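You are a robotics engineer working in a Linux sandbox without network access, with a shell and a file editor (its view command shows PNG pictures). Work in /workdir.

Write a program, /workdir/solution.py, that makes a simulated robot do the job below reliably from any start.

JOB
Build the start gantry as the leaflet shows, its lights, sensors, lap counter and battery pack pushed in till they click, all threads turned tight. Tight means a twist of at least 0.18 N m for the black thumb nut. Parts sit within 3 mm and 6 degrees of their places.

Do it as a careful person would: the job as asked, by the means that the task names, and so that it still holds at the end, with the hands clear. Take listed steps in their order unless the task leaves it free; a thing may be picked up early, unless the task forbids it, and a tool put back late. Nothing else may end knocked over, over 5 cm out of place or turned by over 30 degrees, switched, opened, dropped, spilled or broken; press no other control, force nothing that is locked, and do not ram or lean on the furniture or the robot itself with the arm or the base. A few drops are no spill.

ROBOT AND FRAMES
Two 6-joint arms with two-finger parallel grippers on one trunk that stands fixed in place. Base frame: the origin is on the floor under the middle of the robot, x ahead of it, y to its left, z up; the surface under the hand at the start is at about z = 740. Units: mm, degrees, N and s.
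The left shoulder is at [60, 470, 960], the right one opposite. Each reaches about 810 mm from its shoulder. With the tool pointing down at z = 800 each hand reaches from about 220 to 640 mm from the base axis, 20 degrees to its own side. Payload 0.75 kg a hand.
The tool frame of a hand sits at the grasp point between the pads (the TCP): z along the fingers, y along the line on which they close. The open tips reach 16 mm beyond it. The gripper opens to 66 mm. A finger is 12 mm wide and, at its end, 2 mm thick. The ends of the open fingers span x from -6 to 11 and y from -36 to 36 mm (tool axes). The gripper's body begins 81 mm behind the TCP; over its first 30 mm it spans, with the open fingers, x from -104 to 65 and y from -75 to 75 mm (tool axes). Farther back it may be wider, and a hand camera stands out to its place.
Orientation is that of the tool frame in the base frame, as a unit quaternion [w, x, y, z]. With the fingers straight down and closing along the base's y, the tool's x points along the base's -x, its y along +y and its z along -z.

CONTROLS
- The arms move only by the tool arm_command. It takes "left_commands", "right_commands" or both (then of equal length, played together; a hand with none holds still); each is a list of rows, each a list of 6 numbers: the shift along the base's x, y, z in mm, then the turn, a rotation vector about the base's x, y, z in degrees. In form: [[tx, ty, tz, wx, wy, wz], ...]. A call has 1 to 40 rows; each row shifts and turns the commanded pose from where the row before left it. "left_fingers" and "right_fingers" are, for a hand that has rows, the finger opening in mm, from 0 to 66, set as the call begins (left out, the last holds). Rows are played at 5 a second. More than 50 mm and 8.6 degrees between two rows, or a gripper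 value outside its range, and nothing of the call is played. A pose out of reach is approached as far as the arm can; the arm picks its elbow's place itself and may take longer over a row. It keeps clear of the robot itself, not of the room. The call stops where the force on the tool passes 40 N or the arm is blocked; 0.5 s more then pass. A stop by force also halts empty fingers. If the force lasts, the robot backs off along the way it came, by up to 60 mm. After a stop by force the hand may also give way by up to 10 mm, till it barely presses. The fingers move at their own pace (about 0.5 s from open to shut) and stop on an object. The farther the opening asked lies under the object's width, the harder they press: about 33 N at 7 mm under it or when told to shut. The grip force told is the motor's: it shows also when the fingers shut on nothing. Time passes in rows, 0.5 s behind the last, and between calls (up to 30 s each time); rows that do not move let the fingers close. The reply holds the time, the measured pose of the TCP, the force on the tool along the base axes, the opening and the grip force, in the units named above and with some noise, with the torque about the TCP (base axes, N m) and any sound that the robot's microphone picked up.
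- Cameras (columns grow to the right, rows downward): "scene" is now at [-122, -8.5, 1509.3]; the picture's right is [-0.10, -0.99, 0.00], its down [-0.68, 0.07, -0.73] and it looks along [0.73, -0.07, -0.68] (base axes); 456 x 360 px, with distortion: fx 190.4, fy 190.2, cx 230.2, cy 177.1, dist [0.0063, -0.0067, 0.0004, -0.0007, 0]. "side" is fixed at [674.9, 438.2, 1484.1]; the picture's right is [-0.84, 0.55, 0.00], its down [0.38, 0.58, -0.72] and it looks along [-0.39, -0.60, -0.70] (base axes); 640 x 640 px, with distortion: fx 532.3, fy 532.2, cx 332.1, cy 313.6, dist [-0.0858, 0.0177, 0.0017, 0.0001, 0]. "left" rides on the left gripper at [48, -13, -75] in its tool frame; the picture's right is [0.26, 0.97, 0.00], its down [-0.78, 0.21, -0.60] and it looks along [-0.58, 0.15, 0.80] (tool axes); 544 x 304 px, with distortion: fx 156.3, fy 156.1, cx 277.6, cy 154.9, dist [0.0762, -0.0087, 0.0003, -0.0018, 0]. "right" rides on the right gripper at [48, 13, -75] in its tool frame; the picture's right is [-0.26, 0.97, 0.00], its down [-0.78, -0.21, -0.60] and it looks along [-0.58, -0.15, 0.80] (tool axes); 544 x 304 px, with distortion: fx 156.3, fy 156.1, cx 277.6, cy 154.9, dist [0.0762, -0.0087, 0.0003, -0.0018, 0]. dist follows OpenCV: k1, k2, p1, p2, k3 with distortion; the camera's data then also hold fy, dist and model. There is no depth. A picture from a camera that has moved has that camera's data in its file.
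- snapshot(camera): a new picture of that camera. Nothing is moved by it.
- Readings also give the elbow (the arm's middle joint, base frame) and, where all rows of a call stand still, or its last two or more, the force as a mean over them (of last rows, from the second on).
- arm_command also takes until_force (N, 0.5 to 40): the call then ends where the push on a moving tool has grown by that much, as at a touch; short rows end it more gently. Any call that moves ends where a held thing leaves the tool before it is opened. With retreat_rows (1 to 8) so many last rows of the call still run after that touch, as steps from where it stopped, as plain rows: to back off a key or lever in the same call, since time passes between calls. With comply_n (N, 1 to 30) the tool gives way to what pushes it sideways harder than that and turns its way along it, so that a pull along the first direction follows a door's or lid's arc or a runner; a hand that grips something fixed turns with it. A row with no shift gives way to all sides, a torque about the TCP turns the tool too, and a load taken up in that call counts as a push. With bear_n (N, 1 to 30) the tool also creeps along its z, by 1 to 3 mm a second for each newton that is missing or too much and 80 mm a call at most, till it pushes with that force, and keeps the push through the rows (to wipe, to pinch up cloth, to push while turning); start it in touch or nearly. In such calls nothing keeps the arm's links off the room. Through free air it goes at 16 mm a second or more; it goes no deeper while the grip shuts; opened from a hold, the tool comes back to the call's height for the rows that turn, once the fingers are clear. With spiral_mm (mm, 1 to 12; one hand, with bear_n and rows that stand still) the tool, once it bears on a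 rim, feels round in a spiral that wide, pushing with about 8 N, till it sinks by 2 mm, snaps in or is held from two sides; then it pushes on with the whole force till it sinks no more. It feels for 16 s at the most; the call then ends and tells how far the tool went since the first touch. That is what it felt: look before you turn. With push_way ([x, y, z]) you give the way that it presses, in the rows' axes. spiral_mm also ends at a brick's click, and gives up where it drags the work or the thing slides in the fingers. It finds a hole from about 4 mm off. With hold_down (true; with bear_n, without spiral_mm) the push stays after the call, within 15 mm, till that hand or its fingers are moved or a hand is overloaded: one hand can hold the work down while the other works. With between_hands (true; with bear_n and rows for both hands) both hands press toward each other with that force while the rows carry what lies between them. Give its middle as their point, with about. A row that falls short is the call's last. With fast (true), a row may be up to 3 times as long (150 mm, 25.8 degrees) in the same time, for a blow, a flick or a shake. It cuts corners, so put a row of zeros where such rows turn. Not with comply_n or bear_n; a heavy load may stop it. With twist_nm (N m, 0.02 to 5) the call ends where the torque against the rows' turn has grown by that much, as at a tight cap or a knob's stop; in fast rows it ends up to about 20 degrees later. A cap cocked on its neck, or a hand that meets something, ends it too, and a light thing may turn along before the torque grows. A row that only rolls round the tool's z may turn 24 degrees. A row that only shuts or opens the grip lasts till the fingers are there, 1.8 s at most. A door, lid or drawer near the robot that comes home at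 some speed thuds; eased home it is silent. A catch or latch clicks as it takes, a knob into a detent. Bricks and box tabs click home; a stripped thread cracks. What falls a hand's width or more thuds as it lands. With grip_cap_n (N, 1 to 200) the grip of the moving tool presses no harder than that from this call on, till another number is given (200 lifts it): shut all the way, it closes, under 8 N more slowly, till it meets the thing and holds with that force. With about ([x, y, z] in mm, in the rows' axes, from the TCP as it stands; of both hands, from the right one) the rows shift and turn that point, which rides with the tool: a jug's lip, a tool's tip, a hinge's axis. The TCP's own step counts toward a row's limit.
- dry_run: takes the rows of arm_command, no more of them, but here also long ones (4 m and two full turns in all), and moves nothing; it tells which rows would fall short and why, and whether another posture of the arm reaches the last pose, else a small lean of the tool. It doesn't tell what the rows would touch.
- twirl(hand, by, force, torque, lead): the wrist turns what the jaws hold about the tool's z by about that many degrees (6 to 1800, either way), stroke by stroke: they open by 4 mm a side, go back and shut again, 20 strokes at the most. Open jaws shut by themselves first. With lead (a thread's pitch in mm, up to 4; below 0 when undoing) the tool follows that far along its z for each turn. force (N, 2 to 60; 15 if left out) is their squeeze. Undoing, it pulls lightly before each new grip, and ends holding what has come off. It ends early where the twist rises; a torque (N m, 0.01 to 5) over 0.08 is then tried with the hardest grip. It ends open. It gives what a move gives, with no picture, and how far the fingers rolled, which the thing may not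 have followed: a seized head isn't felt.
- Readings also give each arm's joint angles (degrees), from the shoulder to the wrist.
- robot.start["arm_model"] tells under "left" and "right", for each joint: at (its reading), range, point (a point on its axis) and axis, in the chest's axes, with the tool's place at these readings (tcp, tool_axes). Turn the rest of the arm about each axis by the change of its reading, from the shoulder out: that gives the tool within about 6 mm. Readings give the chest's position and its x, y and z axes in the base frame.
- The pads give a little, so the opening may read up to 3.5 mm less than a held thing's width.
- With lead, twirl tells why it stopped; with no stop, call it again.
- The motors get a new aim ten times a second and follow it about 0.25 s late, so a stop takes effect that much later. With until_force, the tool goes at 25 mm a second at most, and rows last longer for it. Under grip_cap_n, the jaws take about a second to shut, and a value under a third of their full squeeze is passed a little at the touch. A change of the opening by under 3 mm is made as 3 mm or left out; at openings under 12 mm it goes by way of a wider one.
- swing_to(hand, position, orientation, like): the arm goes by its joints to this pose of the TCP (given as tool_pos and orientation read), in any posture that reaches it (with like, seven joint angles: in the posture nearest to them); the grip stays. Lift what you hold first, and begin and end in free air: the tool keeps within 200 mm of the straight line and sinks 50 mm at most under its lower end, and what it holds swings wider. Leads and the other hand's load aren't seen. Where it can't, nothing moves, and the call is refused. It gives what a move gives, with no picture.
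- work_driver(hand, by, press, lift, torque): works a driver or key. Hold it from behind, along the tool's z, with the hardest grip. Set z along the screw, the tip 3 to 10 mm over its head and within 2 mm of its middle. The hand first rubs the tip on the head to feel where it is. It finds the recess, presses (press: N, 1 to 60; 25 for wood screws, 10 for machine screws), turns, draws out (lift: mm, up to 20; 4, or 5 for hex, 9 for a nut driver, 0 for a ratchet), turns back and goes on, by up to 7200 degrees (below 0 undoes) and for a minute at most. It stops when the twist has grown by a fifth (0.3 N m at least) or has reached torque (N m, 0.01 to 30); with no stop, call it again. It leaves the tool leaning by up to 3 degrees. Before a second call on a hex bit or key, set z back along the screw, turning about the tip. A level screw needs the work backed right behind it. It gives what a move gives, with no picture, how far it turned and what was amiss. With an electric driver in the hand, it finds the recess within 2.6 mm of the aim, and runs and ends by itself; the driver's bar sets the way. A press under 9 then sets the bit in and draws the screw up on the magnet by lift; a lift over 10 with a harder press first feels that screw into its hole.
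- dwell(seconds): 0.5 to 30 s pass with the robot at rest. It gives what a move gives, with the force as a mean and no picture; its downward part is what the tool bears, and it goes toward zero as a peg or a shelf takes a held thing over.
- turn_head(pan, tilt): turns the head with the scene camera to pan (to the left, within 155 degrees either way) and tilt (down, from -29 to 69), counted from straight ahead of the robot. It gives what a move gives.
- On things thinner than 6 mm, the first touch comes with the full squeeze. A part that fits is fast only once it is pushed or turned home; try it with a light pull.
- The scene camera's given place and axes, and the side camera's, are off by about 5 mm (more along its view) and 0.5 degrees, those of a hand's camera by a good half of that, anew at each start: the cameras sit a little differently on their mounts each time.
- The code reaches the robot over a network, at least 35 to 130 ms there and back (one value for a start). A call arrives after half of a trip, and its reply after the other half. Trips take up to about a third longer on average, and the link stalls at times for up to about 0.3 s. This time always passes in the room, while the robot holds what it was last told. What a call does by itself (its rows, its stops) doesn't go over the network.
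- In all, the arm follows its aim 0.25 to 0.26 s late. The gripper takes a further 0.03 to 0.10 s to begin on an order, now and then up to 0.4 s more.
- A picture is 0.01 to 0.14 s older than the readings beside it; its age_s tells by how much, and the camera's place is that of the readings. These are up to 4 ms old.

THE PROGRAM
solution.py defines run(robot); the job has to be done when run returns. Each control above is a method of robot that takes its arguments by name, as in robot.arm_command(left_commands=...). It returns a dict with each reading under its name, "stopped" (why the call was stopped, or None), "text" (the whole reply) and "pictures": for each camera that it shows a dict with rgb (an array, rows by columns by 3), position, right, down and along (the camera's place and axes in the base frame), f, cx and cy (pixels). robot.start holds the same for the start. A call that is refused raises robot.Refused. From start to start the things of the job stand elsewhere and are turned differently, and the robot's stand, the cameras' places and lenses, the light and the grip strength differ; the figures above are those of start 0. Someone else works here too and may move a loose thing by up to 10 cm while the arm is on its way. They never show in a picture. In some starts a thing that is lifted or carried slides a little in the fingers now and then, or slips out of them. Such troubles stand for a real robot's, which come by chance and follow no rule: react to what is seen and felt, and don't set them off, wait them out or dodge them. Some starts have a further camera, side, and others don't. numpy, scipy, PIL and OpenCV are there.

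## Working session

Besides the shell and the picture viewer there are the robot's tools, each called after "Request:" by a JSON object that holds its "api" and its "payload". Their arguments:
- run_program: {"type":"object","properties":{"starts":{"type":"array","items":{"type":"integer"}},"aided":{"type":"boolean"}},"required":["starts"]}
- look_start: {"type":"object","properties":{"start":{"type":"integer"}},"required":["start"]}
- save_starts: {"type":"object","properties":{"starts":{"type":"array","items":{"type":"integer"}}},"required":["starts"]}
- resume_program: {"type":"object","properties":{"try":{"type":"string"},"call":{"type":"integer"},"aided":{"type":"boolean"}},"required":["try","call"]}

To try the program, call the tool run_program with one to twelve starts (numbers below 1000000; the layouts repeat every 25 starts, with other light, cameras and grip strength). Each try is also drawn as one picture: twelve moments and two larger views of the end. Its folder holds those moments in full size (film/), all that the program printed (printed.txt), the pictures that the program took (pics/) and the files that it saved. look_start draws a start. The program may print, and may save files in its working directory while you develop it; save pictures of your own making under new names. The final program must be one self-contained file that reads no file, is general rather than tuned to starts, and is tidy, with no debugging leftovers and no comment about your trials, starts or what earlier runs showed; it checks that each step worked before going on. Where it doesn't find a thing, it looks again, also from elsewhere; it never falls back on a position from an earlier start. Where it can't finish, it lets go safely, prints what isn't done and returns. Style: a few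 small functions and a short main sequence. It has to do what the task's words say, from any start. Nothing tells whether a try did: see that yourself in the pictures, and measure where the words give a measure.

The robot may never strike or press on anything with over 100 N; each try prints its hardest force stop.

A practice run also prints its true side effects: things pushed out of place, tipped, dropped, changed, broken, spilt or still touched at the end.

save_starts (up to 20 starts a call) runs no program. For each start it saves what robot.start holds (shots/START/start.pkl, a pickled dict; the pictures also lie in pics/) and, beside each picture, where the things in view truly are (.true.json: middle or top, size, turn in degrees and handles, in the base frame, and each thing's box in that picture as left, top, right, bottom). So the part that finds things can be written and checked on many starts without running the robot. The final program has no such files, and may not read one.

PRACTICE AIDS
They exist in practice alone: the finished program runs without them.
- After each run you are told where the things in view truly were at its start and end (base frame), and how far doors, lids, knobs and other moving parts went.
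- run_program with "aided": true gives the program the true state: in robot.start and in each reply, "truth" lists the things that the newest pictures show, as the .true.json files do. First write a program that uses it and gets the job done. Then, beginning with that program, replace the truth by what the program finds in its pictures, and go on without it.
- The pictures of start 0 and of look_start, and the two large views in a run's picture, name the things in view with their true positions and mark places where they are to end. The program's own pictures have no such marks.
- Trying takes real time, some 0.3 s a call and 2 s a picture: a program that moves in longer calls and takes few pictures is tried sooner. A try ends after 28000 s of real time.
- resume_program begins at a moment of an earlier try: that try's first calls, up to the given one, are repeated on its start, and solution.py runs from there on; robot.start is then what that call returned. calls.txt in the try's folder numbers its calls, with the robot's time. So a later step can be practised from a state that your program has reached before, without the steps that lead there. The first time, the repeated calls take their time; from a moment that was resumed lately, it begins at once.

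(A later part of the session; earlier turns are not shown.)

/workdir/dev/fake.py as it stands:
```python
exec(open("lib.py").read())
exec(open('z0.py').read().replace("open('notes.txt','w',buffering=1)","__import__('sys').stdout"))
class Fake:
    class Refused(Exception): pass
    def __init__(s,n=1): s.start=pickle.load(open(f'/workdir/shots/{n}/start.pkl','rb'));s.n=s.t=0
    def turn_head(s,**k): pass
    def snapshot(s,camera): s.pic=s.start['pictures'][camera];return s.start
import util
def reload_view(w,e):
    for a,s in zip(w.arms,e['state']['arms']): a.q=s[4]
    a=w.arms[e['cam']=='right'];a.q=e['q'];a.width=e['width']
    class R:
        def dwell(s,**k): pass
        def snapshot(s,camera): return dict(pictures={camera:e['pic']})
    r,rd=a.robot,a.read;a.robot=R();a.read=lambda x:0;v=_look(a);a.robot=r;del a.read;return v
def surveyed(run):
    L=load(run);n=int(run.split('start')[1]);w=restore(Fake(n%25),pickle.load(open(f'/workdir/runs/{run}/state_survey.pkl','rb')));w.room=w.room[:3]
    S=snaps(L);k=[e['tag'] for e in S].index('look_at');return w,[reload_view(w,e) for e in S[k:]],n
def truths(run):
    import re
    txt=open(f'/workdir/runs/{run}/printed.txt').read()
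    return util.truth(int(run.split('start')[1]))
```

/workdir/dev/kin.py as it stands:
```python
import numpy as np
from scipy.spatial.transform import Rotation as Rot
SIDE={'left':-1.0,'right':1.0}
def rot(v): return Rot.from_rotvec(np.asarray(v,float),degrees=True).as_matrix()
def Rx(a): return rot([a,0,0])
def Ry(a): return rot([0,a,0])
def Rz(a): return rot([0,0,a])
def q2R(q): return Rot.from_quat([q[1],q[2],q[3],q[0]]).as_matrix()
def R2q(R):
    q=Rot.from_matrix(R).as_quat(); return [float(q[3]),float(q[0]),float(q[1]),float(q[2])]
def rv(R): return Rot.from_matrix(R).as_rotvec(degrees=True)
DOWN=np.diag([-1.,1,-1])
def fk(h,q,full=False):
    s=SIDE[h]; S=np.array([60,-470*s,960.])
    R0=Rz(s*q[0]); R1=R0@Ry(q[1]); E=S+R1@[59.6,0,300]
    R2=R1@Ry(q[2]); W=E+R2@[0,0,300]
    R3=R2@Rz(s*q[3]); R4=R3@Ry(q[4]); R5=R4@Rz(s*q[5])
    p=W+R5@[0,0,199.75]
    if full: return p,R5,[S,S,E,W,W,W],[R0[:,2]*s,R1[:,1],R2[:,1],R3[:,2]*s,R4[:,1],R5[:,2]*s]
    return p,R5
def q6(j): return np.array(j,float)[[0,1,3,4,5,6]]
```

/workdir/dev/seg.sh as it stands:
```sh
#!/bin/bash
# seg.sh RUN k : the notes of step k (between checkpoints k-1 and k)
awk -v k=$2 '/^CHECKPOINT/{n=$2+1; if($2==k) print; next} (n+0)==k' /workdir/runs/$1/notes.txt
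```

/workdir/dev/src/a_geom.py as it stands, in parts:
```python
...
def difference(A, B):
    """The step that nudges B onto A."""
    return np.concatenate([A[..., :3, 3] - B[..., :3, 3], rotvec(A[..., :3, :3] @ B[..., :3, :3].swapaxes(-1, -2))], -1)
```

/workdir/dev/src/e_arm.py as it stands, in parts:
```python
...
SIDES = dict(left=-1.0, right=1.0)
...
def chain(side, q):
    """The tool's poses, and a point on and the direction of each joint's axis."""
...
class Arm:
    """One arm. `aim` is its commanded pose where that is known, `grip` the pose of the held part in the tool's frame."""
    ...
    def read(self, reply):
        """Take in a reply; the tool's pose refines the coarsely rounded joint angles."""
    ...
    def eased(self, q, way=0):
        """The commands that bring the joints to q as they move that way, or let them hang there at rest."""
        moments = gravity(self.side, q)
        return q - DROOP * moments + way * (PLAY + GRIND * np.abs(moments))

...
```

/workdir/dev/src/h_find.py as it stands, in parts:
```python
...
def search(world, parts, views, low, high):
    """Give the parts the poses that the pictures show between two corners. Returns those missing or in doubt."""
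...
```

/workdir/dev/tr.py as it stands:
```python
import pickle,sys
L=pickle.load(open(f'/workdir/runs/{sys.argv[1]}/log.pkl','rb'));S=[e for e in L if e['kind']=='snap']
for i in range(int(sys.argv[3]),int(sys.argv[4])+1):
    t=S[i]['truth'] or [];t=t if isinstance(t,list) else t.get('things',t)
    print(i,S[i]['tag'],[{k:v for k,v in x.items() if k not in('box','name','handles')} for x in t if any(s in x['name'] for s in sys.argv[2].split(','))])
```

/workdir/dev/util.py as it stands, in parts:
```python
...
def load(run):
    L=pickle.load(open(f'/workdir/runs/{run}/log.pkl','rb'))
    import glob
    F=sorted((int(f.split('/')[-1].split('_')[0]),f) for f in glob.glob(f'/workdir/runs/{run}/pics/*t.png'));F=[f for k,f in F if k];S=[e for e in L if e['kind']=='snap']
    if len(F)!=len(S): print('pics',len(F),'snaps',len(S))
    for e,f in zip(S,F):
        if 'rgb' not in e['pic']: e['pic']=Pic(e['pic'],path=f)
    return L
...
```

View /workdir/v/a.png

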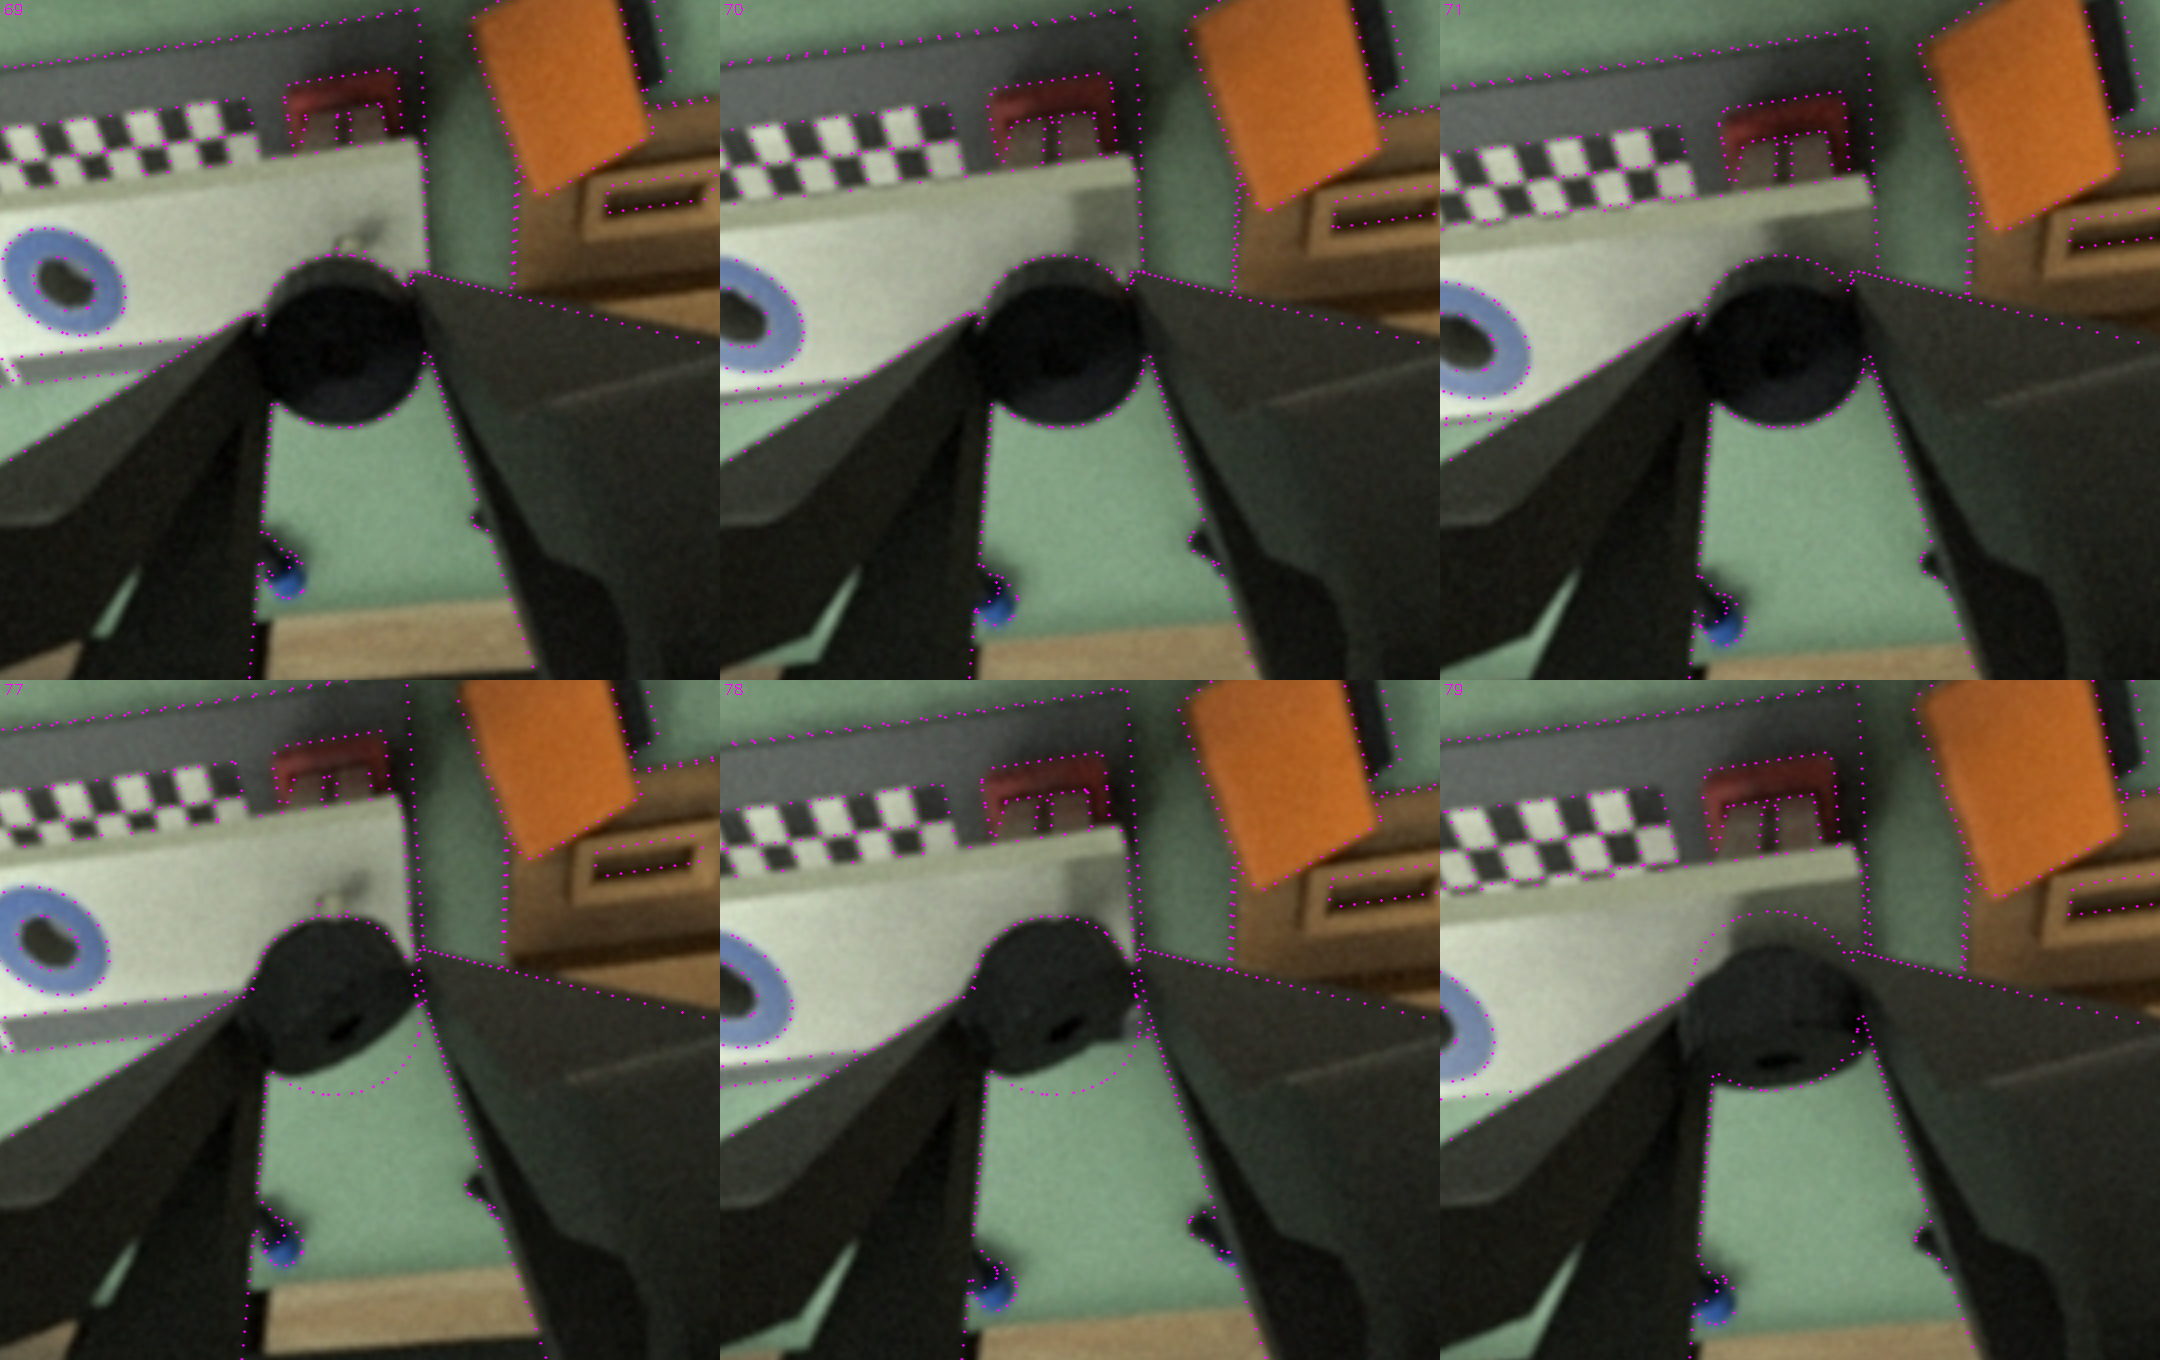

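```bash
cd /workdir/dev; cat src/d_vision.py; cat lib.py
```

```text
# ---------------------------------------------------------------- pictures and fitting

GAMMA = 1.35


class View:
    """A picture with its lens and the pose of its camera."""

    def __init__(self, picture, camera=None):
        self.rgb = np.asarray(picture['rgb'], np.float32)
        self.focal = np.array([picture['f'], picture.get('fy', picture['f'])])
        self.centre = np.array([picture['cx'], picture['cy']])
        self.lens = np.array(picture.get('dist', np.zeros(5)), float)
        axes = np.column_stack([picture['right'], picture['down'], picture['along']])
        self.given = pose(picture['position'], Rotation.from_matrix(axes).as_matrix())
        self.camera = self.given if camera is None else camera
        self.size = np.array(self.rgb.shape[1::-1])

    def pixels(self, points):
        """Pixels of points given in the camera's frame."""
        depth = np.maximum(points[..., 2], 1e-3)
        x, y = points[..., 0] / depth, points[..., 1] / depth
        k1, k2, p1, p2, k3 = self.lens
        r2 = np.minimum(x * x + y * y, 5.0)
        gain = 1 + r2 * (k1 + r2 * (k2 + r2 * k3))
        bent = [x * gain + 2 * p1 * x * y + p2 * (r2 + 2 * np.minimum(x * x, 5)),
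                y * gain + 2 * p2 * x * y + p1 * (r2 + 2 * np.minimum(y * y, 5))]
        return np.where(points[..., 2:] > 1, np.stack(bent, -1) * self.focal + self.centre, -1e4)

    def project(self, points):
        return self.pixels(apply(inv(self.camera), points))

    def rays(self, pixels):
        """Unit rays through pixels, in the camera's frame."""
        goal = (np.asarray(pixels, float) - self.centre) / self.focal
        flat = goal.copy()
        for _ in range(8):
            ahead = np.concatenate([flat, np.ones_like(flat[..., :1])], -1)
            flat += 0.85 * (goal - (self.pixels(10 * ahead) - self.centre) / self.focal)
        return unit(np.concatenate([flat, np.ones_like(flat[..., :1])], -1))

    def on_plane(self, pixels, z):
        rays = self.rays(pixels) @ self.camera[:3, :3].T
        return self.camera[:3, 3] + rays * (z - self.camera[2, 3]) / np.minimum(rays[..., 2:], -1e-3)

    def inside(self, pixels, margin=2):
        return ((pixels >= margin) & (pixels <= self.size - 1 - margin)).all(-1)

    def sample(self, pixels, image=None):
        grid = pixels.astype(np.float32)
        return cv2.remap(self.rgb if image is None else image, grid[..., 0], grid[..., 1], cv2.INTER_CUBIC,
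                         borderMode=cv2.BORDER_REPLICATE)

    def balance(self, table):
        """Take out the colour cast, so that the points `table` have the table's colour, and class the pixels."""
        pixels = self.project(table)
        seen = self.sample(pixels[self.inside(pixels)][None])[0]
        seen = seen[(seen[:, 1] > 1.04 * np.maximum(seen[:, 0], seen[:, 2])) & (seen[:, 1] > 60)]
        if len(seen) > 10:
            self.rgb *= (PALETTE[CODE['table']] / np.median(seen, 0)).astype(np.float32)
        hue, saturation, brightness = cv2.split(cv2.cvtColor(cv2.GaussianBlur(self.rgb, (0, 0), 0.6), cv2.COLOR_RGB2HSV))

        def within(values, low, high, softness):
            return np.clip(np.minimum(values - low, high - values) / softness + 0.5, 0, 1)

        pale, richness = within(saturation, -1, 0.135, 0.04), saturation * np.maximum(brightness / 170, 1)
        self.likeness = np.array([200 * np.maximum(within(wrap(hue - middle), -width, width, 6), pale)
                                  * within(richness if rich[1] > 1 else saturation, *rich, 0.08)
                                  * within(brightness, *bright, 24) - 100
                                  for _, middle, width, rich, bright in COLOURS.values()], np.int8)
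        self.likeness[CODE['mirror']] = np.maximum(np.minimum(self.likeness[CODE['table']], 0), self.likeness[CODE['steel']]) // 3
        self.likeness[CODE['coal']] = np.minimum(self.likeness[CODE['coal']], 200 * within(saturation * brightness, -9, 14, 5) - 100)
        backdrop = self.likeness[[CODE['table'], CODE['wood']]].max(0).clip(0) * (brightness > 60)
        self.likeness[CODE['red']:] = np.maximum(self.likeness[CODE['red']:], -25 - 0.75 * backdrop)
        self.explain([])

    def explain(self, things):
        """Rate each pixel for each colour from -100 to 100; with 0 where known things hide it or account for it."""
        self.evidence = self.likeness.copy()
        for shape, T in things:
            masks = {}
            for solid in shape.solids:
                pixels = self.pixels(apply(T, solid.points))
                if (pixels > -1e4).all():
                    mask = masks.setdefault(solid.colour, np.zeros(self.rgb.shape[:2], np.uint8))
                    cv2.fillConvexPoly(mask, cv2.convexHull(pixels.round().astype(np.int32)), 1)
            for colour, mask in masks.items():
                mask = cv2.dilate(mask, np.ones((3, 3), np.uint8))
                for image in self.evidence[:CODE['red']] if colour < CODE['red'] else self.evidence[colour:colour + 1]:
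                    image[(mask > 0) & (image > 0)] = 0
                if colour == CODE['hand']:
                    self.evidence[:, mask > 0] = 0


def seen_by(view, things):
    return [(shape, inv(view.camera) @ T) for shape, T in things]


def match(shape, poses, views, stride=1, screens=()):
    """For each pose: the evidence for the shape's colours where it would appear, and how much of it was seen.

    What lies behind the things `screens` is left out.
    """
    score, seen = np.zeros((2, len(poses)))
    for view in views:
        T = (inv(view.camera) @ poses).astype(np.float32)
        points = apply(T, np.float32(shape.dots[::stride]))
        facing = -np.einsum('nmk,nmk->nm', np.float32(shape.normals[::stride]) @ T[:, :3, :3].swapaxes(1, 2), points)
        n, m = np.nonzero(facing > 0)
        points = points[n, m]
        pixels = view.pixels(points)
        areas = stride * shape.dot_area * view.focal[0] ** 2 * facing[n, m] / np.linalg.norm(points, axis=1) ** 3
        u, v = np.clip(pixels + 0.5, 0, view.size - 1).astype(int).T
        values = 0.01 * view.evidence[shape.colours[stride * m], v, u] * view.inside(pixels, 0)
        if screens:
            values *= cast(seen_by(view, screens), unit(points))[0] > np.linalg.norm(points, axis=1) - 3
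        score += np.bincount(n, areas * values, len(poses))
        seen += np.bincount(n, areas * np.abs(values), len(poses))
    return score, seen


def climb(shape, poses, views, spread, rounds=9, brood=24):
    """Improve each pose by random steps about the shape's middle, of shrinking size. Returns the best first."""
    centre, rng = pose(shape.middle), np.random.default_rng(0)
    poses = poses @ centre
    for size in np.geomspace(1, 0.15, rounds):
        steps = rng.normal(size=(len(poses), brood, 6)) * size * np.asarray(spread)
        steps[:, 0] = 0
        trials = nudged(np.repeat(poses, brood, 0), steps.reshape(-1, 6))
        scores = match(shape, trials @ inv(centre), views)[0].reshape(-1, brood)
        poses = trials.reshape(-1, brood, 4, 4)[np.arange(len(poses)), scores.argmax(1)]
    return poses[np.argsort(-scores.max(1))] @ inv(centre)


def cast(things, rays):
    """For camera rays and (shape, pose in the camera's frame) pairs: depth, thing, solid and colour hit first."""
    depth = np.full(len(rays), np.inf)
    hit = np.tile([-1, -1, CODE['table']], (len(rays), 1))
    for i, (shape, T) in enumerate(things):
        origin, local = inv(T)[:3, 3], rays @ T[:3, :3]

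        def passing(body, among):
            offset = body.middle - origin
            return among[offset @ offset - (local[among] @ offset) ** 2 < body.radius ** 2]

        near = passing(shape, np.arange(len(rays)))
        for j, solid in enumerate(shape.solids if len(near) else []):
            index = passing(solid, near)
            t = solid.entry(origin, local[index])
            nearer = t < depth[index]
            depth[index[nearer]], hit[index[nearer]] = t[nearer], (i, j, solid.colour)
    return depth, hit[:, 0], hit[:, 1], hit[:, 2]


def outline(view, things, which, spacing):
    """Visible points on the colour edges of things[which]: model points, pixels, normals and pairs of colours."""
    shape, T = things[which]
    a, b, n, m = shape.edges.transpose(1, 0, 2)
    sight = inv(T)[:3, 3] - a
    front, other = (n * sight).sum(1) > 0, (m * sight).sum(1) > 0
    sharp = ((n * m).sum(1) < 0.6) | (n == m).all(1)
    shown = (front != other) | (front & sharp)
    a, b, owner = a[shown], b[shown], shape.owner[shown]
    ends = apply(T, a), apply(T, b)
    length = np.linalg.norm(unit(ends[0]) - unit(ends[1]), axis=1) * view.focal[0]
    marks = np.arange(spacing / 2, length.sum(), spacing)
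    i = np.searchsorted(np.cumsum(length), marks)
    points = b[i] + (a - b)[i] * ((np.cumsum(length)[i] - marks) / length[i])[:, None]
    seen = apply(T, points)
    pixels = view.pixels(seen)
    normals = unit(view.pixels(apply(T, points + 0.05 * unit(b - a)[i])) - pixels) @ [[0, 1], [-1, 0]]
    good = view.inside(pixels, 3)
    points, seen, pixels, normals, owner = points[good], seen[good], pixels[good], normals[good], owner[i][good]
    sides = [cast(things, view.rays(pixels + s * normals)) for s in (-1.0, 1.0)]
    own = [(thing == which) & (solid == owner) for _, thing, solid, _ in sides]
    hidden = [~o & (s[0] < np.linalg.norm(seen, axis=1) - 3) & ((s[1] != which) | (s[3] == CODE['hand']))
              for o, s in zip(own, sides)]
    colours = PALETTE[np.column_stack([side[3] for side in sides])]
    good = (own[0] != own[1]) & ~hidden[0] & ~hidden[1] & (np.linalg.norm(colours[:, 1] - colours[:, 0], axis=1) > 40)
    return points[good], pixels[good], normals[good], colours[good]


def tint(rgb):
    return rgb / np.maximum(rgb.sum(-1, keepdims=True), 90)


def find_edges(view, pixels, normals, colours, reach):
    """Along each normal, the three places most like the step between the colours, and how like it they are."""
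    s = np.arange(-reach - 1.0, reach + 1.01, 0.5)
    lines = pixels[:, None] + s[:, None] * normals[:, None]
    aside = 0.7 * normals[:, None, ::-1] * [1, -1]
    profile = (view.sample(lines - aside) + view.sample(lines) + view.sample(lines + aside)) / 3
    mean = np.maximum(profile.mean(1, keepdims=True), 25)
    profile = mean * (np.maximum(profile, 0) / mean) ** GAMMA / GAMMA
    steps, change = np.diff(colours, axis=1), profile[:, 2:] - profile[:, :-2]
    tones, shift = np.diff(tint(colours), axis=1), tint(profile[:, 2:]) - tint(profile[:, :-2])
    contrast = np.linalg.norm(tones, axis=2)
    tinted = (unit(shift) * unit(tones)).sum(2) * np.minimum(np.linalg.norm(shift, axis=2) / (0.15 * contrast + 1e-9), 1)
    likeness = np.maximum((unit(change) * unit(steps)).sum(2), tinted * (contrast > 0.13))
    rise = np.linalg.norm(change, axis=2) * likeness
    strength = np.minimum(rise / (0.2 * np.linalg.norm(steps, axis=2)), 1 + rise / 300) * np.maximum(likeness, 0) ** 3
    before, here, after = rise[:, :-2], rise[:, 1:-1], rise[:, 2:]
    strength = np.where((here >= before) & (here > after) & (here > 5), strength[:, 1:-1], 0)
    places = s[2:-2] + 0.25 * (before - after) / np.minimum(before - 2 * here + after, -1e-6)
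    best = np.argsort(-strength, axis=1)[:, :3]
    return np.take_along_axis(places, best, 1), np.take_along_axis(strength, best, 1)


def fit_edges(views, arrange, fitted, spread, reaches=(6, 3, 2), spacing=2.5, noise=0.7):
    """Find the parameters x (prior: 0 +- spread) for which the things' edges lie on the pictures' edges.

    arrange(x) gives, for each view, (shape, pose in the camera's frame) pairs; `fitted` says which are traced.
    Returns x, its covariance, and for each traced thing the number of edge points and the share that agree.
    """
    spread = np.asarray(spread, float)
    x, information = np.zeros(len(spread)), np.diag(spread ** -2.0)
    counts = np.zeros((len(fitted), 2))
    for reach in reaches:
        scenes, data = arrange(x), []
        for v, view in enumerate(views):
            for k, which in enumerate(fitted):
                points, pixels, normals, colours = outline(view, scenes[v], which, spacing)
                if len(points):
                    data.append((v, k, points, pixels, normals, *find_edges(view, pixels, normals, colours, reach)))
        if not data:
            break

        def offsets(x):
            scenes = arrange(x)
            return np.concatenate([((views[v].pixels(apply(scenes[v][fitted[k]][1], points)) - pixels) * normals).sum(1)
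                                   for v, k, points, pixels, normals, *_ in data])

        places, strengths = (np.vstack([d[i] for d in data]) for i in (5, 6))
        start, origin = x.copy(), offsets(x)
        J = np.column_stack([(offsets(x + 0.01 * s * e) - origin) / (0.01 * s) for s, e in zip(spread, np.eye(len(x)))])
        for width in np.r_[np.geomspace(reach, 0.7, 8), 0.7, 0.7]:
            misses = places - (origin + J @ (x - start))[:, None]
            weights = strengths / (1 + (misses / width) ** 2) ** 2
            best = np.arange(len(misses)), weights.argmax(1)
            miss, weight = misses[best], weights[best] / noise ** 2
            information = J.T @ (J * weight[:, None]) + np.diag(spread ** -2.0)
            x = x + np.linalg.solve(information, J.T @ (weight * miss) - x / spread ** 2)
        agree = (np.abs(miss) < 0.9) & (strengths[best] > 0.25)
        owner = np.concatenate([np.full(len(d[2]), d[1]) for d in data])
        counts = np.array([[(owner == k).sum(), agree[owner == k].sum() / max((owner == k).sum(), 1)]
                           for k in range(len(fitted))])
    return x, np.linalg.inv(information), counts
import glob as _g
for _f in sorted(_g.glob('/workdir/dev/src/[a-k]_*.py')): exec(compile(open(_f).read(),_f,'exec'))
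import pickle
from util import load,snaps,mont,ortho,q6
import kin
np.set_printoptions(precision=2,suppress=True,linewidth=170)
def draw(view,things,fitted,k=3,boxx=None,spacing=1.5):
    im=cv2.resize(np.clip(view.rgb,0,255).astype(np.uint8),None,fx=k,fy=k,interpolation=cv2.INTER_CUBIC)
    for w in fitted:
        _,px,_,_=outline(view,things,w,spacing)
        for u,v in (px+0.5)*k-0.5: cv2.circle(im,(int(round(u*8)),int(round(v*8))),6,(255,0,255),-1,cv2.LINE_AA,3)
    if boxx is not None:
        x0,y0,x1,y1=[int(max(0,b)*k) for b in boxx]; im=im[y0:y1,x0:x1]
    return im
def toolpose(r,h): return pose(r[h+'_tool_pos'],kin.q2R(r[h+'_orientation']))
```

```bash
cd /workdir/dev; cat > t55.py <<'E'
import pickle,sys,re,numpy as np
np.set_printoptions(precision=1,suppress=True,linewidth=200)
# error of 'aim' in z against the truth, at the first three looks of each insertion
names={'thumb':('nut',108.5),'lane':('sensor',80),'red':('red',89),'yellow':('yellow',89),'green':('green',89),'post':('post',6),'lap':('counter',6),'battery':('battery',6),'beam':('beam',86)}
for run in sys.argv[1:]:
    S=[e for e in pickle.load(open(f'{run}/log.pkl','rb')) if e['kind']=='snap'];out={};cur=None;n=0
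    for l in open(f'{run}/notes.txt'):
        if l.startswith('plan'): cur=l.split()[1];n=0
        if l.startswith(' # '): i=int(l.split()[1])
        if l.startswith('  aim') and cur and i<len(S):
            n+=1
            if n!=2: continue
            v=eval(re.search(r'\[.*?\]',l).group());t=S[i]['truth'] or [];nm,z=names[cur]
            c=[x for x in t if nm in x['name'] and x.get('tilt',0)<5]
            if not c: continue
            x=min(c,key=lambda x:abs(x['foot_top_z'][0]-740-z-v[2]))
            foot=x['centre'][2]-x['size'][2]/2*0-( {'nut':7.25,'sensor':19,'post':53,'counter':23,'battery':24,'beam':8}.get(nm,22))
            out.setdefault(nm if nm not in('red','yellow','green') else 'light',[]).append(round(v[2]+z+740-foot,1))
    print(run[-3:],out)
E
python t55.py /workdir/runs/02[34]_*
```

```text
126 {'post': [-2.5, -3.1], 'beam': [0.1], 'nut': [-2.2, -3.0], 'sensor': [-0.7, -1.5], 'light': [-0.5, -0.8, -1.3]}
127 {'post': [-2.4, -2.7], 'beam': [0.4], 'nut': [-0.8, -2.9], 'sensor': [-1.9, -0.3], 'light': [-0.4, -1.3, -1.2], 'counter': [-2.1], 'battery': [-2.1]}
130 {'post': [-3.5, -2.5], 'beam': [0.2], 'nut': [-1.5]}
131 {'post': [-2.5, -3.0], 'beam': [-0.5], 'nut': [-1.6]}
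133 {'post': [-2.2, 0.0], 'beam': [0.5, 0.5], 'nut': [-0.4]}
134 {'post': [-2.7, -3.0], 'beam': [-0.1], 'nut': [-0.9]}
135 {'post': [-3.7, -3.2], 'beam': [0.0], 'nut': [-0.9]}
136 {'post': [-2.9, -1.2], 'beam': [1.0], 'nut': [-1.2]}
137 {'post': [-2.7, -3.4], 'beam': [0.7], 'nut': [-1.0, -1.8], 'sensor': [-2.3, 0.4], 'light': [0.3, -0.3, -1.0]}
138 {'post': [-4.1, -4.8], 'beam': [-0.4], 'nut': [-3.0, -2.0], 'sensor': [-0.1, -0.8], 'light': [-0.3, -0.3, 1.6], 'counter': [-2.1], 'battery': [0.0]}
139 {'post': [-2.8, -2.6], 'beam': [0.0], 'nut': [-0.0, -1.9], 'sensor': [-0.2, -0.7]}
140 {'post': [-2.3, -2.1], 'beam': [0.3], 'nut': [-1.8, -1.6], 'sensor': [-0.2, -0.5], 'light': [0.3, 0.2, 0.1], 'counter': [-0.7], 'battery': [-0.2]}
141 {'post': [-2.2, -2.0], 'beam': [0.9], 'nut': [-1.0, -2.8, 14.6]}
142 {'post': [-3.1, -4.1], 'beam': [-0.7], 'nut': [-1.8, -1.2], 'sensor': [0.2, 0.2], 'light': [-1.1, 0.3, 0.0], 'counter': [-0.6], 'battery': [-0.2]}
143 {'post': [-3.3, -3.6], 'beam': [0.0], 'nut': [-0.5, -1.4]}
144 {'post': [-3.9, -3.7], 'beam': [0.5], 'nut': [0.0, -0.9], 'sensor': [0.3, -0.1], 'light': [0.1, -0.1]}
145 {'post': [-2.7, -3.5], 'beam': [0.0], 'nut': [-1.8]}
146 {'post': [-3.8, -3.3], 'beam': [0.0], 'nut': [-0.5, -2.5]}
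147 {'post': [-4.0, 0.2], 'beam': [-0.4], 'nut': [0.0, -1.2], 'sensor': [0.9, -0.6], 'light': [0.1, 0.9, 0.4], 'counter': [-0.9], 'battery': [-0.3]}
148 {'post': [-2.4, -3.6], 'beam': [0.6], 'nut': [-1.6, -2.0], 'sensor': [-1.4, 0.8], 'light': [-0.5, 1.4, -0.7], 'counter': [-0.7], 'battery': [-0.1]}
149 {'post': [-1.9, -3.7], 'beam': [0.0], 'nut': [-1.6, -0.5], 'sensor': [0.2, -0.2], 'light': [-0.9, 1.6, -0.7], 'counter': [0.1], 'battery': [-0.4]}
```

```bash
cd /workdir/dev; grep -H -B6 -A6 'left the tool' /workdir/runs/02[34]*/notes.txt | grep -v '    locate' | cut -c15-190 | head -70; ./seg.sh 024_start144 10 | grep -E '^plan|^pick|TROUBLE|found' | cut -c1-150 | head -50
```

```text
023_start127/notes.txt-  step -0.01 24.50 [-8.4, 7.1, 1.3]
023_start127/notes.txt-  step 0.05 24.50 [-1.5, 0.7, -1.3]
023_start127/notes.txt- # 83 call 444 t 1022.50
023_start127/notes.txt-  gantry 0.87 [-0.2, 0.2, 0.2, -0.6, -0.3, 0.2]
023_start127/notes.txt-    then 0.90 [0.1, 0.0, 0.2, -0.0, 0.0, -0.1]
023_start127/notes.txt-    settle [-0.5, 0.0, -2.2, 0.1, 0.1, 0.0]
023_start127/notes.txt:      || stopped in row 39 (left hand): the held thing left the tool; the commanded pose is now the measured one
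023_start127/notes.txt-  stopped 0.04 0.00 [1.6, -0.8, -0.1]
023_start127/notes.txt- # 84 call 452 t 1054.30
023_start127/notes.txt-  gantry 0.90 [-1.5, 0.4, 0.0, -0.5, -0.5, 0.3]
023_start127/notes.txt-    then 0.91 [-0.0, 0.0, 0.1, -0.0, 0.0, 0.1]
023_start127/notes.txt-    settle [-1.1, 0.0, 0.2, 0.1, 0.1, 0.2]
023_start127/notes.txt-  step 0.23 24.10 [10.2, -10.0, -2.4]

023_start131/notes.txt-  step 0.17 24.30 [-7.5, 7.7, 0.4]
023_start131/notes.txt-  step 0.11 24.30 [4.1, -3.4, 6.6]
023_start131/notes.txt- # 69 call 431 t 838.20
023_start131/notes.txt-  gantry 0.88 [0.2, 0.0, 0.3, -0.4, -0.8, -0.1]
023_start131/notes.txt-    then 0.88 [0.1, 0.1, 0.1, -0.0, 0.0, -0.1]
023_start131/notes.txt-    settle [-1.1, -0.7, -2.0, 0.2, 0.1, 0.1]
023_start131/notes.txt:      || stopped in row 21 (left hand): the held thing left the tool; the commanded pose is now the measured one
023_start131/notes.txt-  stopped 0.01 0.00 [2.1, -3.1, -0.8]
023_start131/notes.txt- # 70 call 439 t 857.10
023_start131/notes.txt-  gantry 0.92 [-4.7, 2.1, 0.1, -0.3, -0.6, 1.0]
023_start131/notes.txt-    then 0.89 [0.0, 0.1, 0.3, -0.0, 0.0, 0.1]
023_start131/notes.txt-    settle [-0.3, 0.3, -0.5, 0.1, -0.1, 0.0]
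023_start131/notes.txt-  step 0.11 24.30 [8.8, -9.0, -1.4]

023_start133/notes.txt-    settle [3.4, -1.4, 5.2, -0.4, -0.5, -0.1]
023_start133/notes.txt-  turned 0.09 24.10 [-11.3, 9.0, -5.0] [-1.8, 3.1, -4.2, 0.4, -0.2, 1.3]
023_start133/notes.txt- # 81 call 430 t 853.40
023_start133/notes.txt-  gantry 0.75 [-1.3, -0.5, 0.7, 0.2, -0.8, 0.3]
023_start133/notes.txt-    then 0.75 [-0.1, 0.0, 0.1, -0.0, 0.0, 0.1]
023_start133/notes.txt-    settle [4.2, -2.4, 5.5, -0.4, -0.7, -0.0]
023_start133/notes.txt:      || stopped in row 13 (left hand): the held thing left the tool; the commanded pose is now the measured one
023_start133/notes.txt-  stopped -0.00 0.00 [1.2, 1.1, 0.0]
023_start133/notes.txt- # 82 call 438 t 869.80
023_start133/notes.txt-  gantry 0.75 [4.1, -2.2, 0.9, 0.3, -0.8, -0.7]
023_start133/notes.txt-    then 0.75 [-0.1, -0.0, 0.0, -0.0, 0.0, 0.1]
023_start133/notes.txt-    settle [-1.1, -3.2, 5.2, -0.8, -0.9, 0.1]
023_start133/notes.txt-  step 0.32 24.40 [16.0, -15.7, -2.9]

023_start138/notes.txt-    settle [-1.4, -1.2, -3.1, -0.1, 0.1, -0.4]
023_start138/notes.txt-  turned 0.02 24.20 [5.4, 4.1, -5.7] [0.5, 2.7, 2.6, -0.0, 0.1, 1.5]
023_start138/notes.txt- # 76 call 423 t 1024.60
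023_start138/notes.txt-  gantry 0.93 [-0.5, 0.2, -0.0, -0.0, 0.2, -0.1]
023_start138/notes.txt-    then 0.89 [0.2, -0.0, 0.0, 0.0, 0.0, 0.1]
023_start138/notes.txt-    settle [0.0, -1.2, -2.5, 0.2, 0.1, -0.5]
023_start138/notes.txt:      || stopped in row 39 (right hand): the held thing left the tool; the commanded pose is now the measured one
023_start138/notes.txt-  stopped -0.02 0.00 [-0.6, -0.6, 0.2]
023_start138/notes.txt- # 77 call 431 t 1049.00
023_start138/notes.txt-  gantry 0.90 [0.5, 0.8, 1.4, -0.3, 0.1, 0.0]
023_start138/notes.txt-    then 0.90 [0.2, 0.0, 0.0, 0.0, 0.0, 0.1]
023_start138/notes.txt-    settle [1.7, 1.3, 3.9, 0.1, -0.2, 0.5]
023_start138/notes.txt-  step 0.22 24.70 [-2.1, -0.4, -12.1]

024_start141/notes.txt-  step 0.03 24.60 [-5.1, 4.3, 0.0]
024_start141/notes.txt-  step 0.09 24.60 [-7.5, 7.6, -0.9]
024_start141/notes.txt- # 63 call 358 t 797.40
024_start141/notes.txt-  gantry 0.89 [-0.2, -0.3, 0.1, -0.3, -0.6, -0.1]
024_start141/notes.txt-    then 0.87 [-0.1, 0.0, 0.1, 0.0, 0.0, 0.1]
024_start141/notes.txt-    down [-0.3, -0.2, -0.2, -0.0, 0.0, 0.1]
024_start141/notes.txt:      || stopped in row 18 (left hand): the held thing left the tool; the commanded pose is now the measured one
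024_start141/notes.txt-  stopped 0.02 0.00 [3.1, -2.1, -1.4]
024_start141/notes.txt- # 64 call 366 t 814.70
024_start141/notes.txt-  gantry 0.89 [-4.7, 1.5, 0.4, -0.2, -0.7, 0.7]
024_start141/notes.txt-    then 0.88 [-0.0, -0.0, 0.2, -0.0, 0.0, 0.1]
024_start141/notes.txt-    down [0.2, -0.0, 0.3, -0.2, -0.0, 0.2]
024_start141/notes.txt-  step 0.25 24.30 [-6.1, 3.5, -0.8]

plan green light 8.57 right 44 [341.9, -6.0, 753.5]
pick green light right lean 3.70 0.68 1.11 [-1.1, 1.2, -0.2, 0.0, -0.1, -0.9]
plan green light inf left 22.00 None
** TROUBLE there is no way to bring the green light to its place
plan green light inf left 22.00 None
** TROUBLE there is no way to bring the green light to its place
plan green light inf left 22.00 None
** TROUBLE there is no way to bring the green light to its place
plan green light inf left 22.00 None
** TROUBLE there is no way to bring the green light to its place
plan green light inf left 22.00 None
** TROUBLE there is no way to bring the green light to its place
plan green light inf left 22.00 None
** TROUBLE there is no way to bring the green light to its place
plan green light inf left 22.00 None
** TROUBLE there is no way to bring the green light to its place
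plan green light inf left 22.00 None
** TROUBLE there is no way to bring the green light to its place
```

```bash
cd /workdir/dev; cat t44.py; ./seg.sh 024_start144 10 | head -30 | cut -c1-150; python tr.py 024_start144 green 0 200 2>&1 | grep -v '\[\]' | sed -n '1p;$p;30p' | cut -c1-200; cat dry.py
```

```text
exec(open("fake.py").read())
import sys
run,k,step=sys.argv[1],sys.argv[2],int(sys.argv[3])
w=restore(Fake(int(run.split('start')[1])%25),pickle.load(open(f'/workdir/runs/{run}/state_{k}.pkl','rb')))
sort,place,*_=STEPS[step];part=[p for p in w.parts if p.sort is sort and p.seat is None][0];goal=shifted(w.base.T@pose(place),2*Z)
grips,widths,wear=grasps(sort);things=w.obstacles(part)
def rate(T,things=None):
    tools=(T@sort.spins)[:,None]@inv(grips)
    return np.array([effort(arm,tools,widths+SLACK,things).min(0)+wear/2 for arm in w.arms])
print(part.T.round(2),len(grips));f,l=rate(part.T,things),rate(goal,things)
print('first',f.min(1),np.isfinite(f).sum(1),'last',l.min(1),np.isfinite(l).sum(1))
poses,fees=placements(w,part);st=np.array([rate(T).min(1) for T in poses]);print(np.c_[poses[:,:3,3],poses[:,2,2],fees,st][:20].round(1))
print(plan(w,part,goal)[0])
plan green light 8.57 right 44 [341.9, -6.0, 753.5]
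 # 132 call 916 t 1825.20
pick green light right lean 3.70 0.68 1.11 [-1.1, 1.2, -0.2, 0.0, -0.1, -0.9]
    settle [2.0, 0.0, 0.2, -0.2, -0.1, -0.4]
    settle [0.8, -0.4, -0.1, 0.3, -0.2, 0.0]
  miss [0.4, -1.9, 1.0, -0.1, -0.2, -0.0]
  miss [-0.1, -2.0, 0.4, -0.1, -0.1, 0.2]
  width 42.30 44
plan green light inf left 22.00 None
** TROUBLE there is no way to bring the green light to its place
plan green light inf left 22.00 None
** TROUBLE there is no way to bring the green light to its place
plan green light inf left 22.00 None
** TROUBLE there is no way to bring the green light to its place
plan green light inf left 22.00 None
** TROUBLE there is no way to bring the green light to its place
plan green light inf left 22.00 None
** TROUBLE there is no way to bring the green light to its place
plan green light inf left 22.00 None
** TROUBLE there is no way to bring the green light to its place
plan green light inf left 22.00 None
** TROUBLE there is no way to bring the green light to its place
plan green light inf left 22.00 None
** TROUBLE there is no way to bring the green light to its place
** FAILED 9 there is no way to bring the green light to its place
 # 133 call 930 t 1866.10
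  grip [0.78, 0.69] [0.7, -0.0, 0.5, 0.8, -0.3, 0.3]
    settle [1.8, 1.0, 1.3, 0.2, -0.1, -0.2]
  down [-1.8, -2.3, -1.0, -0.6, 0.2, 0.3]
0 calibrate [{'centre': [474.0, -426.0, 752.0], 'size': [24.0, 24.0, 44.0], 'yaw': -69.0, 'tilt': 94, 'foot_top_z': [736.0, 767.0]}]
29 pick [{'centre': [474.0, -426.0, 752.0], 'size': [24.0, 24.0, 44.0], 'yaw': -69.0, 'tilt': 94, 'foot_top_z': [736.0, 767.0]}]
IndexError: list index out of range
"""dry.py RUN... : runs the job on a kinematic stand-in, with vision stubbed"""
exec(open("fake.py").read())
import sys
class Dry:
    class Refused(Exception): pass
    def __init__(s,d):
        s.aim={n:a[1] for n,a in zip(SIDES,d['arms'])};s.q={n:a[4] for n,a in zip(SIDES,d['arms'])};s.wd={n:66 for n in SIDES};s.n=s.t=0;s.turned=0;s.m=0
        for n in SIDES:
            if s.aim[n] is None: s.aim[n]=chain(SIDES[n],s.q[n])[0][0]
        s.start=s.reply()
    def reply(s,text='',stopped=None):
        o=dict(text=text,stopped=stopped,t=s.t)
        for n,side in SIDES.items():
            q=s.q[n];T=chain(side,q)[0][0]
            o.update({n+'_joint angles':np.insert(q,2,0),n+'_orientation':np.roll(Rotation.from_matrix(T[:3,:3]).as_quat(),1),n+'_tool_pos':T[:3,3],n+'_grip_width':s.wd[n],n+'_force':[0,0,0],n+'_moment':[0,0,s.m]})
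        return o
    def dwell(s,seconds): s.t+=3;s.n+=2;return s.reply()
    def go(s,n):
        side=SIDES[n];q=unchain(side,s.aim[n][None]);assert np.isfinite(q).all(),'unreachable'
        for _ in range(1): q=q+DROOP*gravity(side,q)
        band=PLAY+GRIND*np.abs(gravity(side,q))[0];q=np.clip(s.q[n],q[0]-band,q[0]+band)
        if np.abs(q-s.q[n]).max()>30: print('!! jump',s.q[n],q)
        s.q[n]=q
    def swing_to(s,hand,position,orientation):
        s.aim[hand]=pose(position,Rotation.from_quat(np.roll(orientation,-1)).as_matrix());s.go(hand);return s.reply()
    def arm_command(s,**k):
        n='left' if 'left_commands' in k else 'right';rows=np.array(k[n+'_commands']);s.n+=1;s.t+=0.8+0.2*len(rows);by=[f.name for f in traceback.extract_stack()];a=W.arms[n=='right']
        assert len(rows)<=40 and np.linalg.norm(rows[:,:3],axis=1).max()<=50 and np.linalg.norm(rows[:,3:],axis=1).max()<=8.6
        if n+'_fingers' in k:
            s.wd[n]=k[n+'_fingers'] or (25 if 'tighten' in by else sys._getframe(len(by)-1-by.index('pick')).f_locals['width']-1);s.m=0
        worst=0
        for r in rows:
            s.aim[n]=nudged(s.aim[n],r);s.go(n)
            if 'travel' in by:
                c=risk(a,s.q[n][None],s.wd[n],W.obstacles(),3,a.held)[0]
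                if c>worst: worst=c;wq=s.q[n]
            if 'prove' in by: s.m=0.3
            if 'spin' in by:
                s.turned+=abs(r[5])
                if s.turned>2200 and 'twist_nm' in k: s.aim[n]=chain(SIDES[n],s.q[n])[0][0];s.turned=0;s.m=0.3;return s.reply(stopped='twist')
        if worst>1: print('!! touch in travel %.1f'%worst,wq.round(),[(T[:3,3].round(),risk(a,wq[None],s.wd[n],[(sh,T)],3,a.held)[0].round(1)) for sh,T in W.obstacles() if risk(a,wq[None],s.wd[n],[(sh,T)],3,a.held)[0]>0.5][:2])
        return s.reply('heard: snap' if 'push' in by else '')
class V:
    camera=pose();fingers=[]
    def explain(s,x): pass
def look(arm): arm.read(arm.robot.dwell(0.5));return V()
def fit(*a,**k): return pose(),0.9
def match(shape,poses,*a): return np.ones(len(poses)),np.ones(len(poses))
def polish(world,part,T,views,s=0): return T,0.9
def appraise(*a): return [1.0]
verbose='-v' in sys.argv
def NOTE(*a):
    if verbose or a[0] in('plan','tighten','  first stroke','pick') or a[0].startswith('**'):
        print(*[('%.1f'%x if isinstance(x,(float,np.floating)) else np.round(x).astype(int).tolist() if isinstance(x,np.ndarray) else x) for x in (a if verbose else a[:5] if a[0]=='pick' else (a[0][0],a[2])+a[5:] if a[0]=='plan' else a)],end='\n' if verbose else '; ')
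for run in [r for r in sys.argv[1:] if r!='-v']:
    d=pickle.load(open(f'/workdir/runs/{run}/state_0.pkl' if '_' in run else f'/workdir/runs/019_start{run}/state_found.pkl','rb'));R=Dry(d);W=restore(R,d);W.room=W.room[:3];t0=time.process_time()
    for p in W.parts:
        if p.T is None: p.T=resting(p.shape,align(p.sort.rests[0][0],Z),np.array([350,330,0]))
    for step in STEPS:
        e=persist(W,install,*step)
        if e: print('FAILED',e);break
        print()
    print(run,'t %.0f calls %d cpu %.0f'%(R.t,R.n,time.process_time()-t0))
```

```bash
cd /workdir/dev; cat > t56.py <<'E'
exec(open("fake.py").read())
import sys,collections
D=collections.defaultdict(list)
for run in sys.argv[1:]:
  if run[-3:] in('139','141'): continue
  for e in pickle.load(open(f'{run}/log.pkl','rb')):
    if e['kind']=='cmd' and e['aim'] is not None and not e['stop']:
        s=SIDES[e['arm']];d=difference(chain(s,Arm.eased(type('a',(),dict(side=s)),e['q'][None]))[0][0],e['aim'])
        k=[b for b in e['by'] if b in('travel','glide','settle','sink','wiggle','push','spin','prove','relax','fingers','tighten')][-1]
        D[k].append((np.linalg.norm(d[:3]),np.linalg.norm(d[3:]),np.linalg.norm(d[:3])-2*max(e['F'][2],0)))
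for k,v in D.items(): v=np.array(v);print(k,len(v),*[np.percentile(v[:,i],[50,99,100]).round(1) for i in range(3)])
E
python t56.py /workdir/runs/02[34]_*; cat /workdir/runs/02[34]_*/notes.txt | awk '/^plan/{s=$2$3; sub(/[0-9.]+$/,"",s)} /^  grip/{gsub(/[][,]/,"");a=($2>$3)?$2:$3; n[s]++; if(a<0.55) l[s]=l[s]" "a} END{for(k in n) print k,n[k],l[k]}'; diff <(sed -n '/^def tighten/,$p' src_old3/j_skills.py) <(sed -n '/^def tighten/,$p' src/j_skills.py)
```

```text
travel 2407 [ 5.9 14.9 22.9] [0.6 1.5 2.4] [ 4.3 13.6 22.9]
fingers 1746 [ 7.  26.5 29.7] [0.7 2.7 3.5] [ 2.8 12.2 22.9]
settle 1147 [ 9.1 16.3 28.6] [0.9 1.7 3.2] [ 4.5 10.2 13.7]
sink 874 [ 9.5 19.1 22.2] [0.8 1.6 2.5] [ 3.  10.3 14.2]
glide 733 [ 9.8 18.  24. ] [1.1 1.8 2.5] [ 8.2 18.  24. ]
relax 291 [0.8 5.9 7.5] [0.2 1.1 1.2] [0.4 5.7 7.4]
wiggle 147 [10.7 20.6 21.5] [0.9 2.3 2.6] [ 1.2 10.4 13.4]
spin 295 [ 6.9 13.4 14.5] [0.7 3.1 3.9] [ 6.7 12.  13.2]
tighten 353 [ 8.1 14.9 17.5] [0.7 1.4 1.9] [ 8.  14.9 17.5]
prove 468 [ 6.9 15.4 16.7] [1.  3.  3.5] [ 5.4 14.1 16.7]
push 144 [30.6 60.  65.4] [3.4 6.9 7.8] [-0.3 15.8 16.5]
lapcounter 33  0.51 0.51 0.46 0.46 0.51
yellowlight 31 
batterypack 26  0.47 0.54
redlight 31 
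beam 110 
greenlight 29 
thumbnut 124  0.54 0.38 0.39 0.24
lanesensor 102 
post 185 
14,15c14,17
<         settle(arm, tools[0], 1)
<         arm.fingers(0, 4)
---
>         glide(arm, tools[0], 3)
>         NOTE('    down', difference(tools[0], arm.tool))
>         if arm.tool[2, 3] < tools[0, 2, 3] + 6:
>             arm.fingers(0, 4)
```

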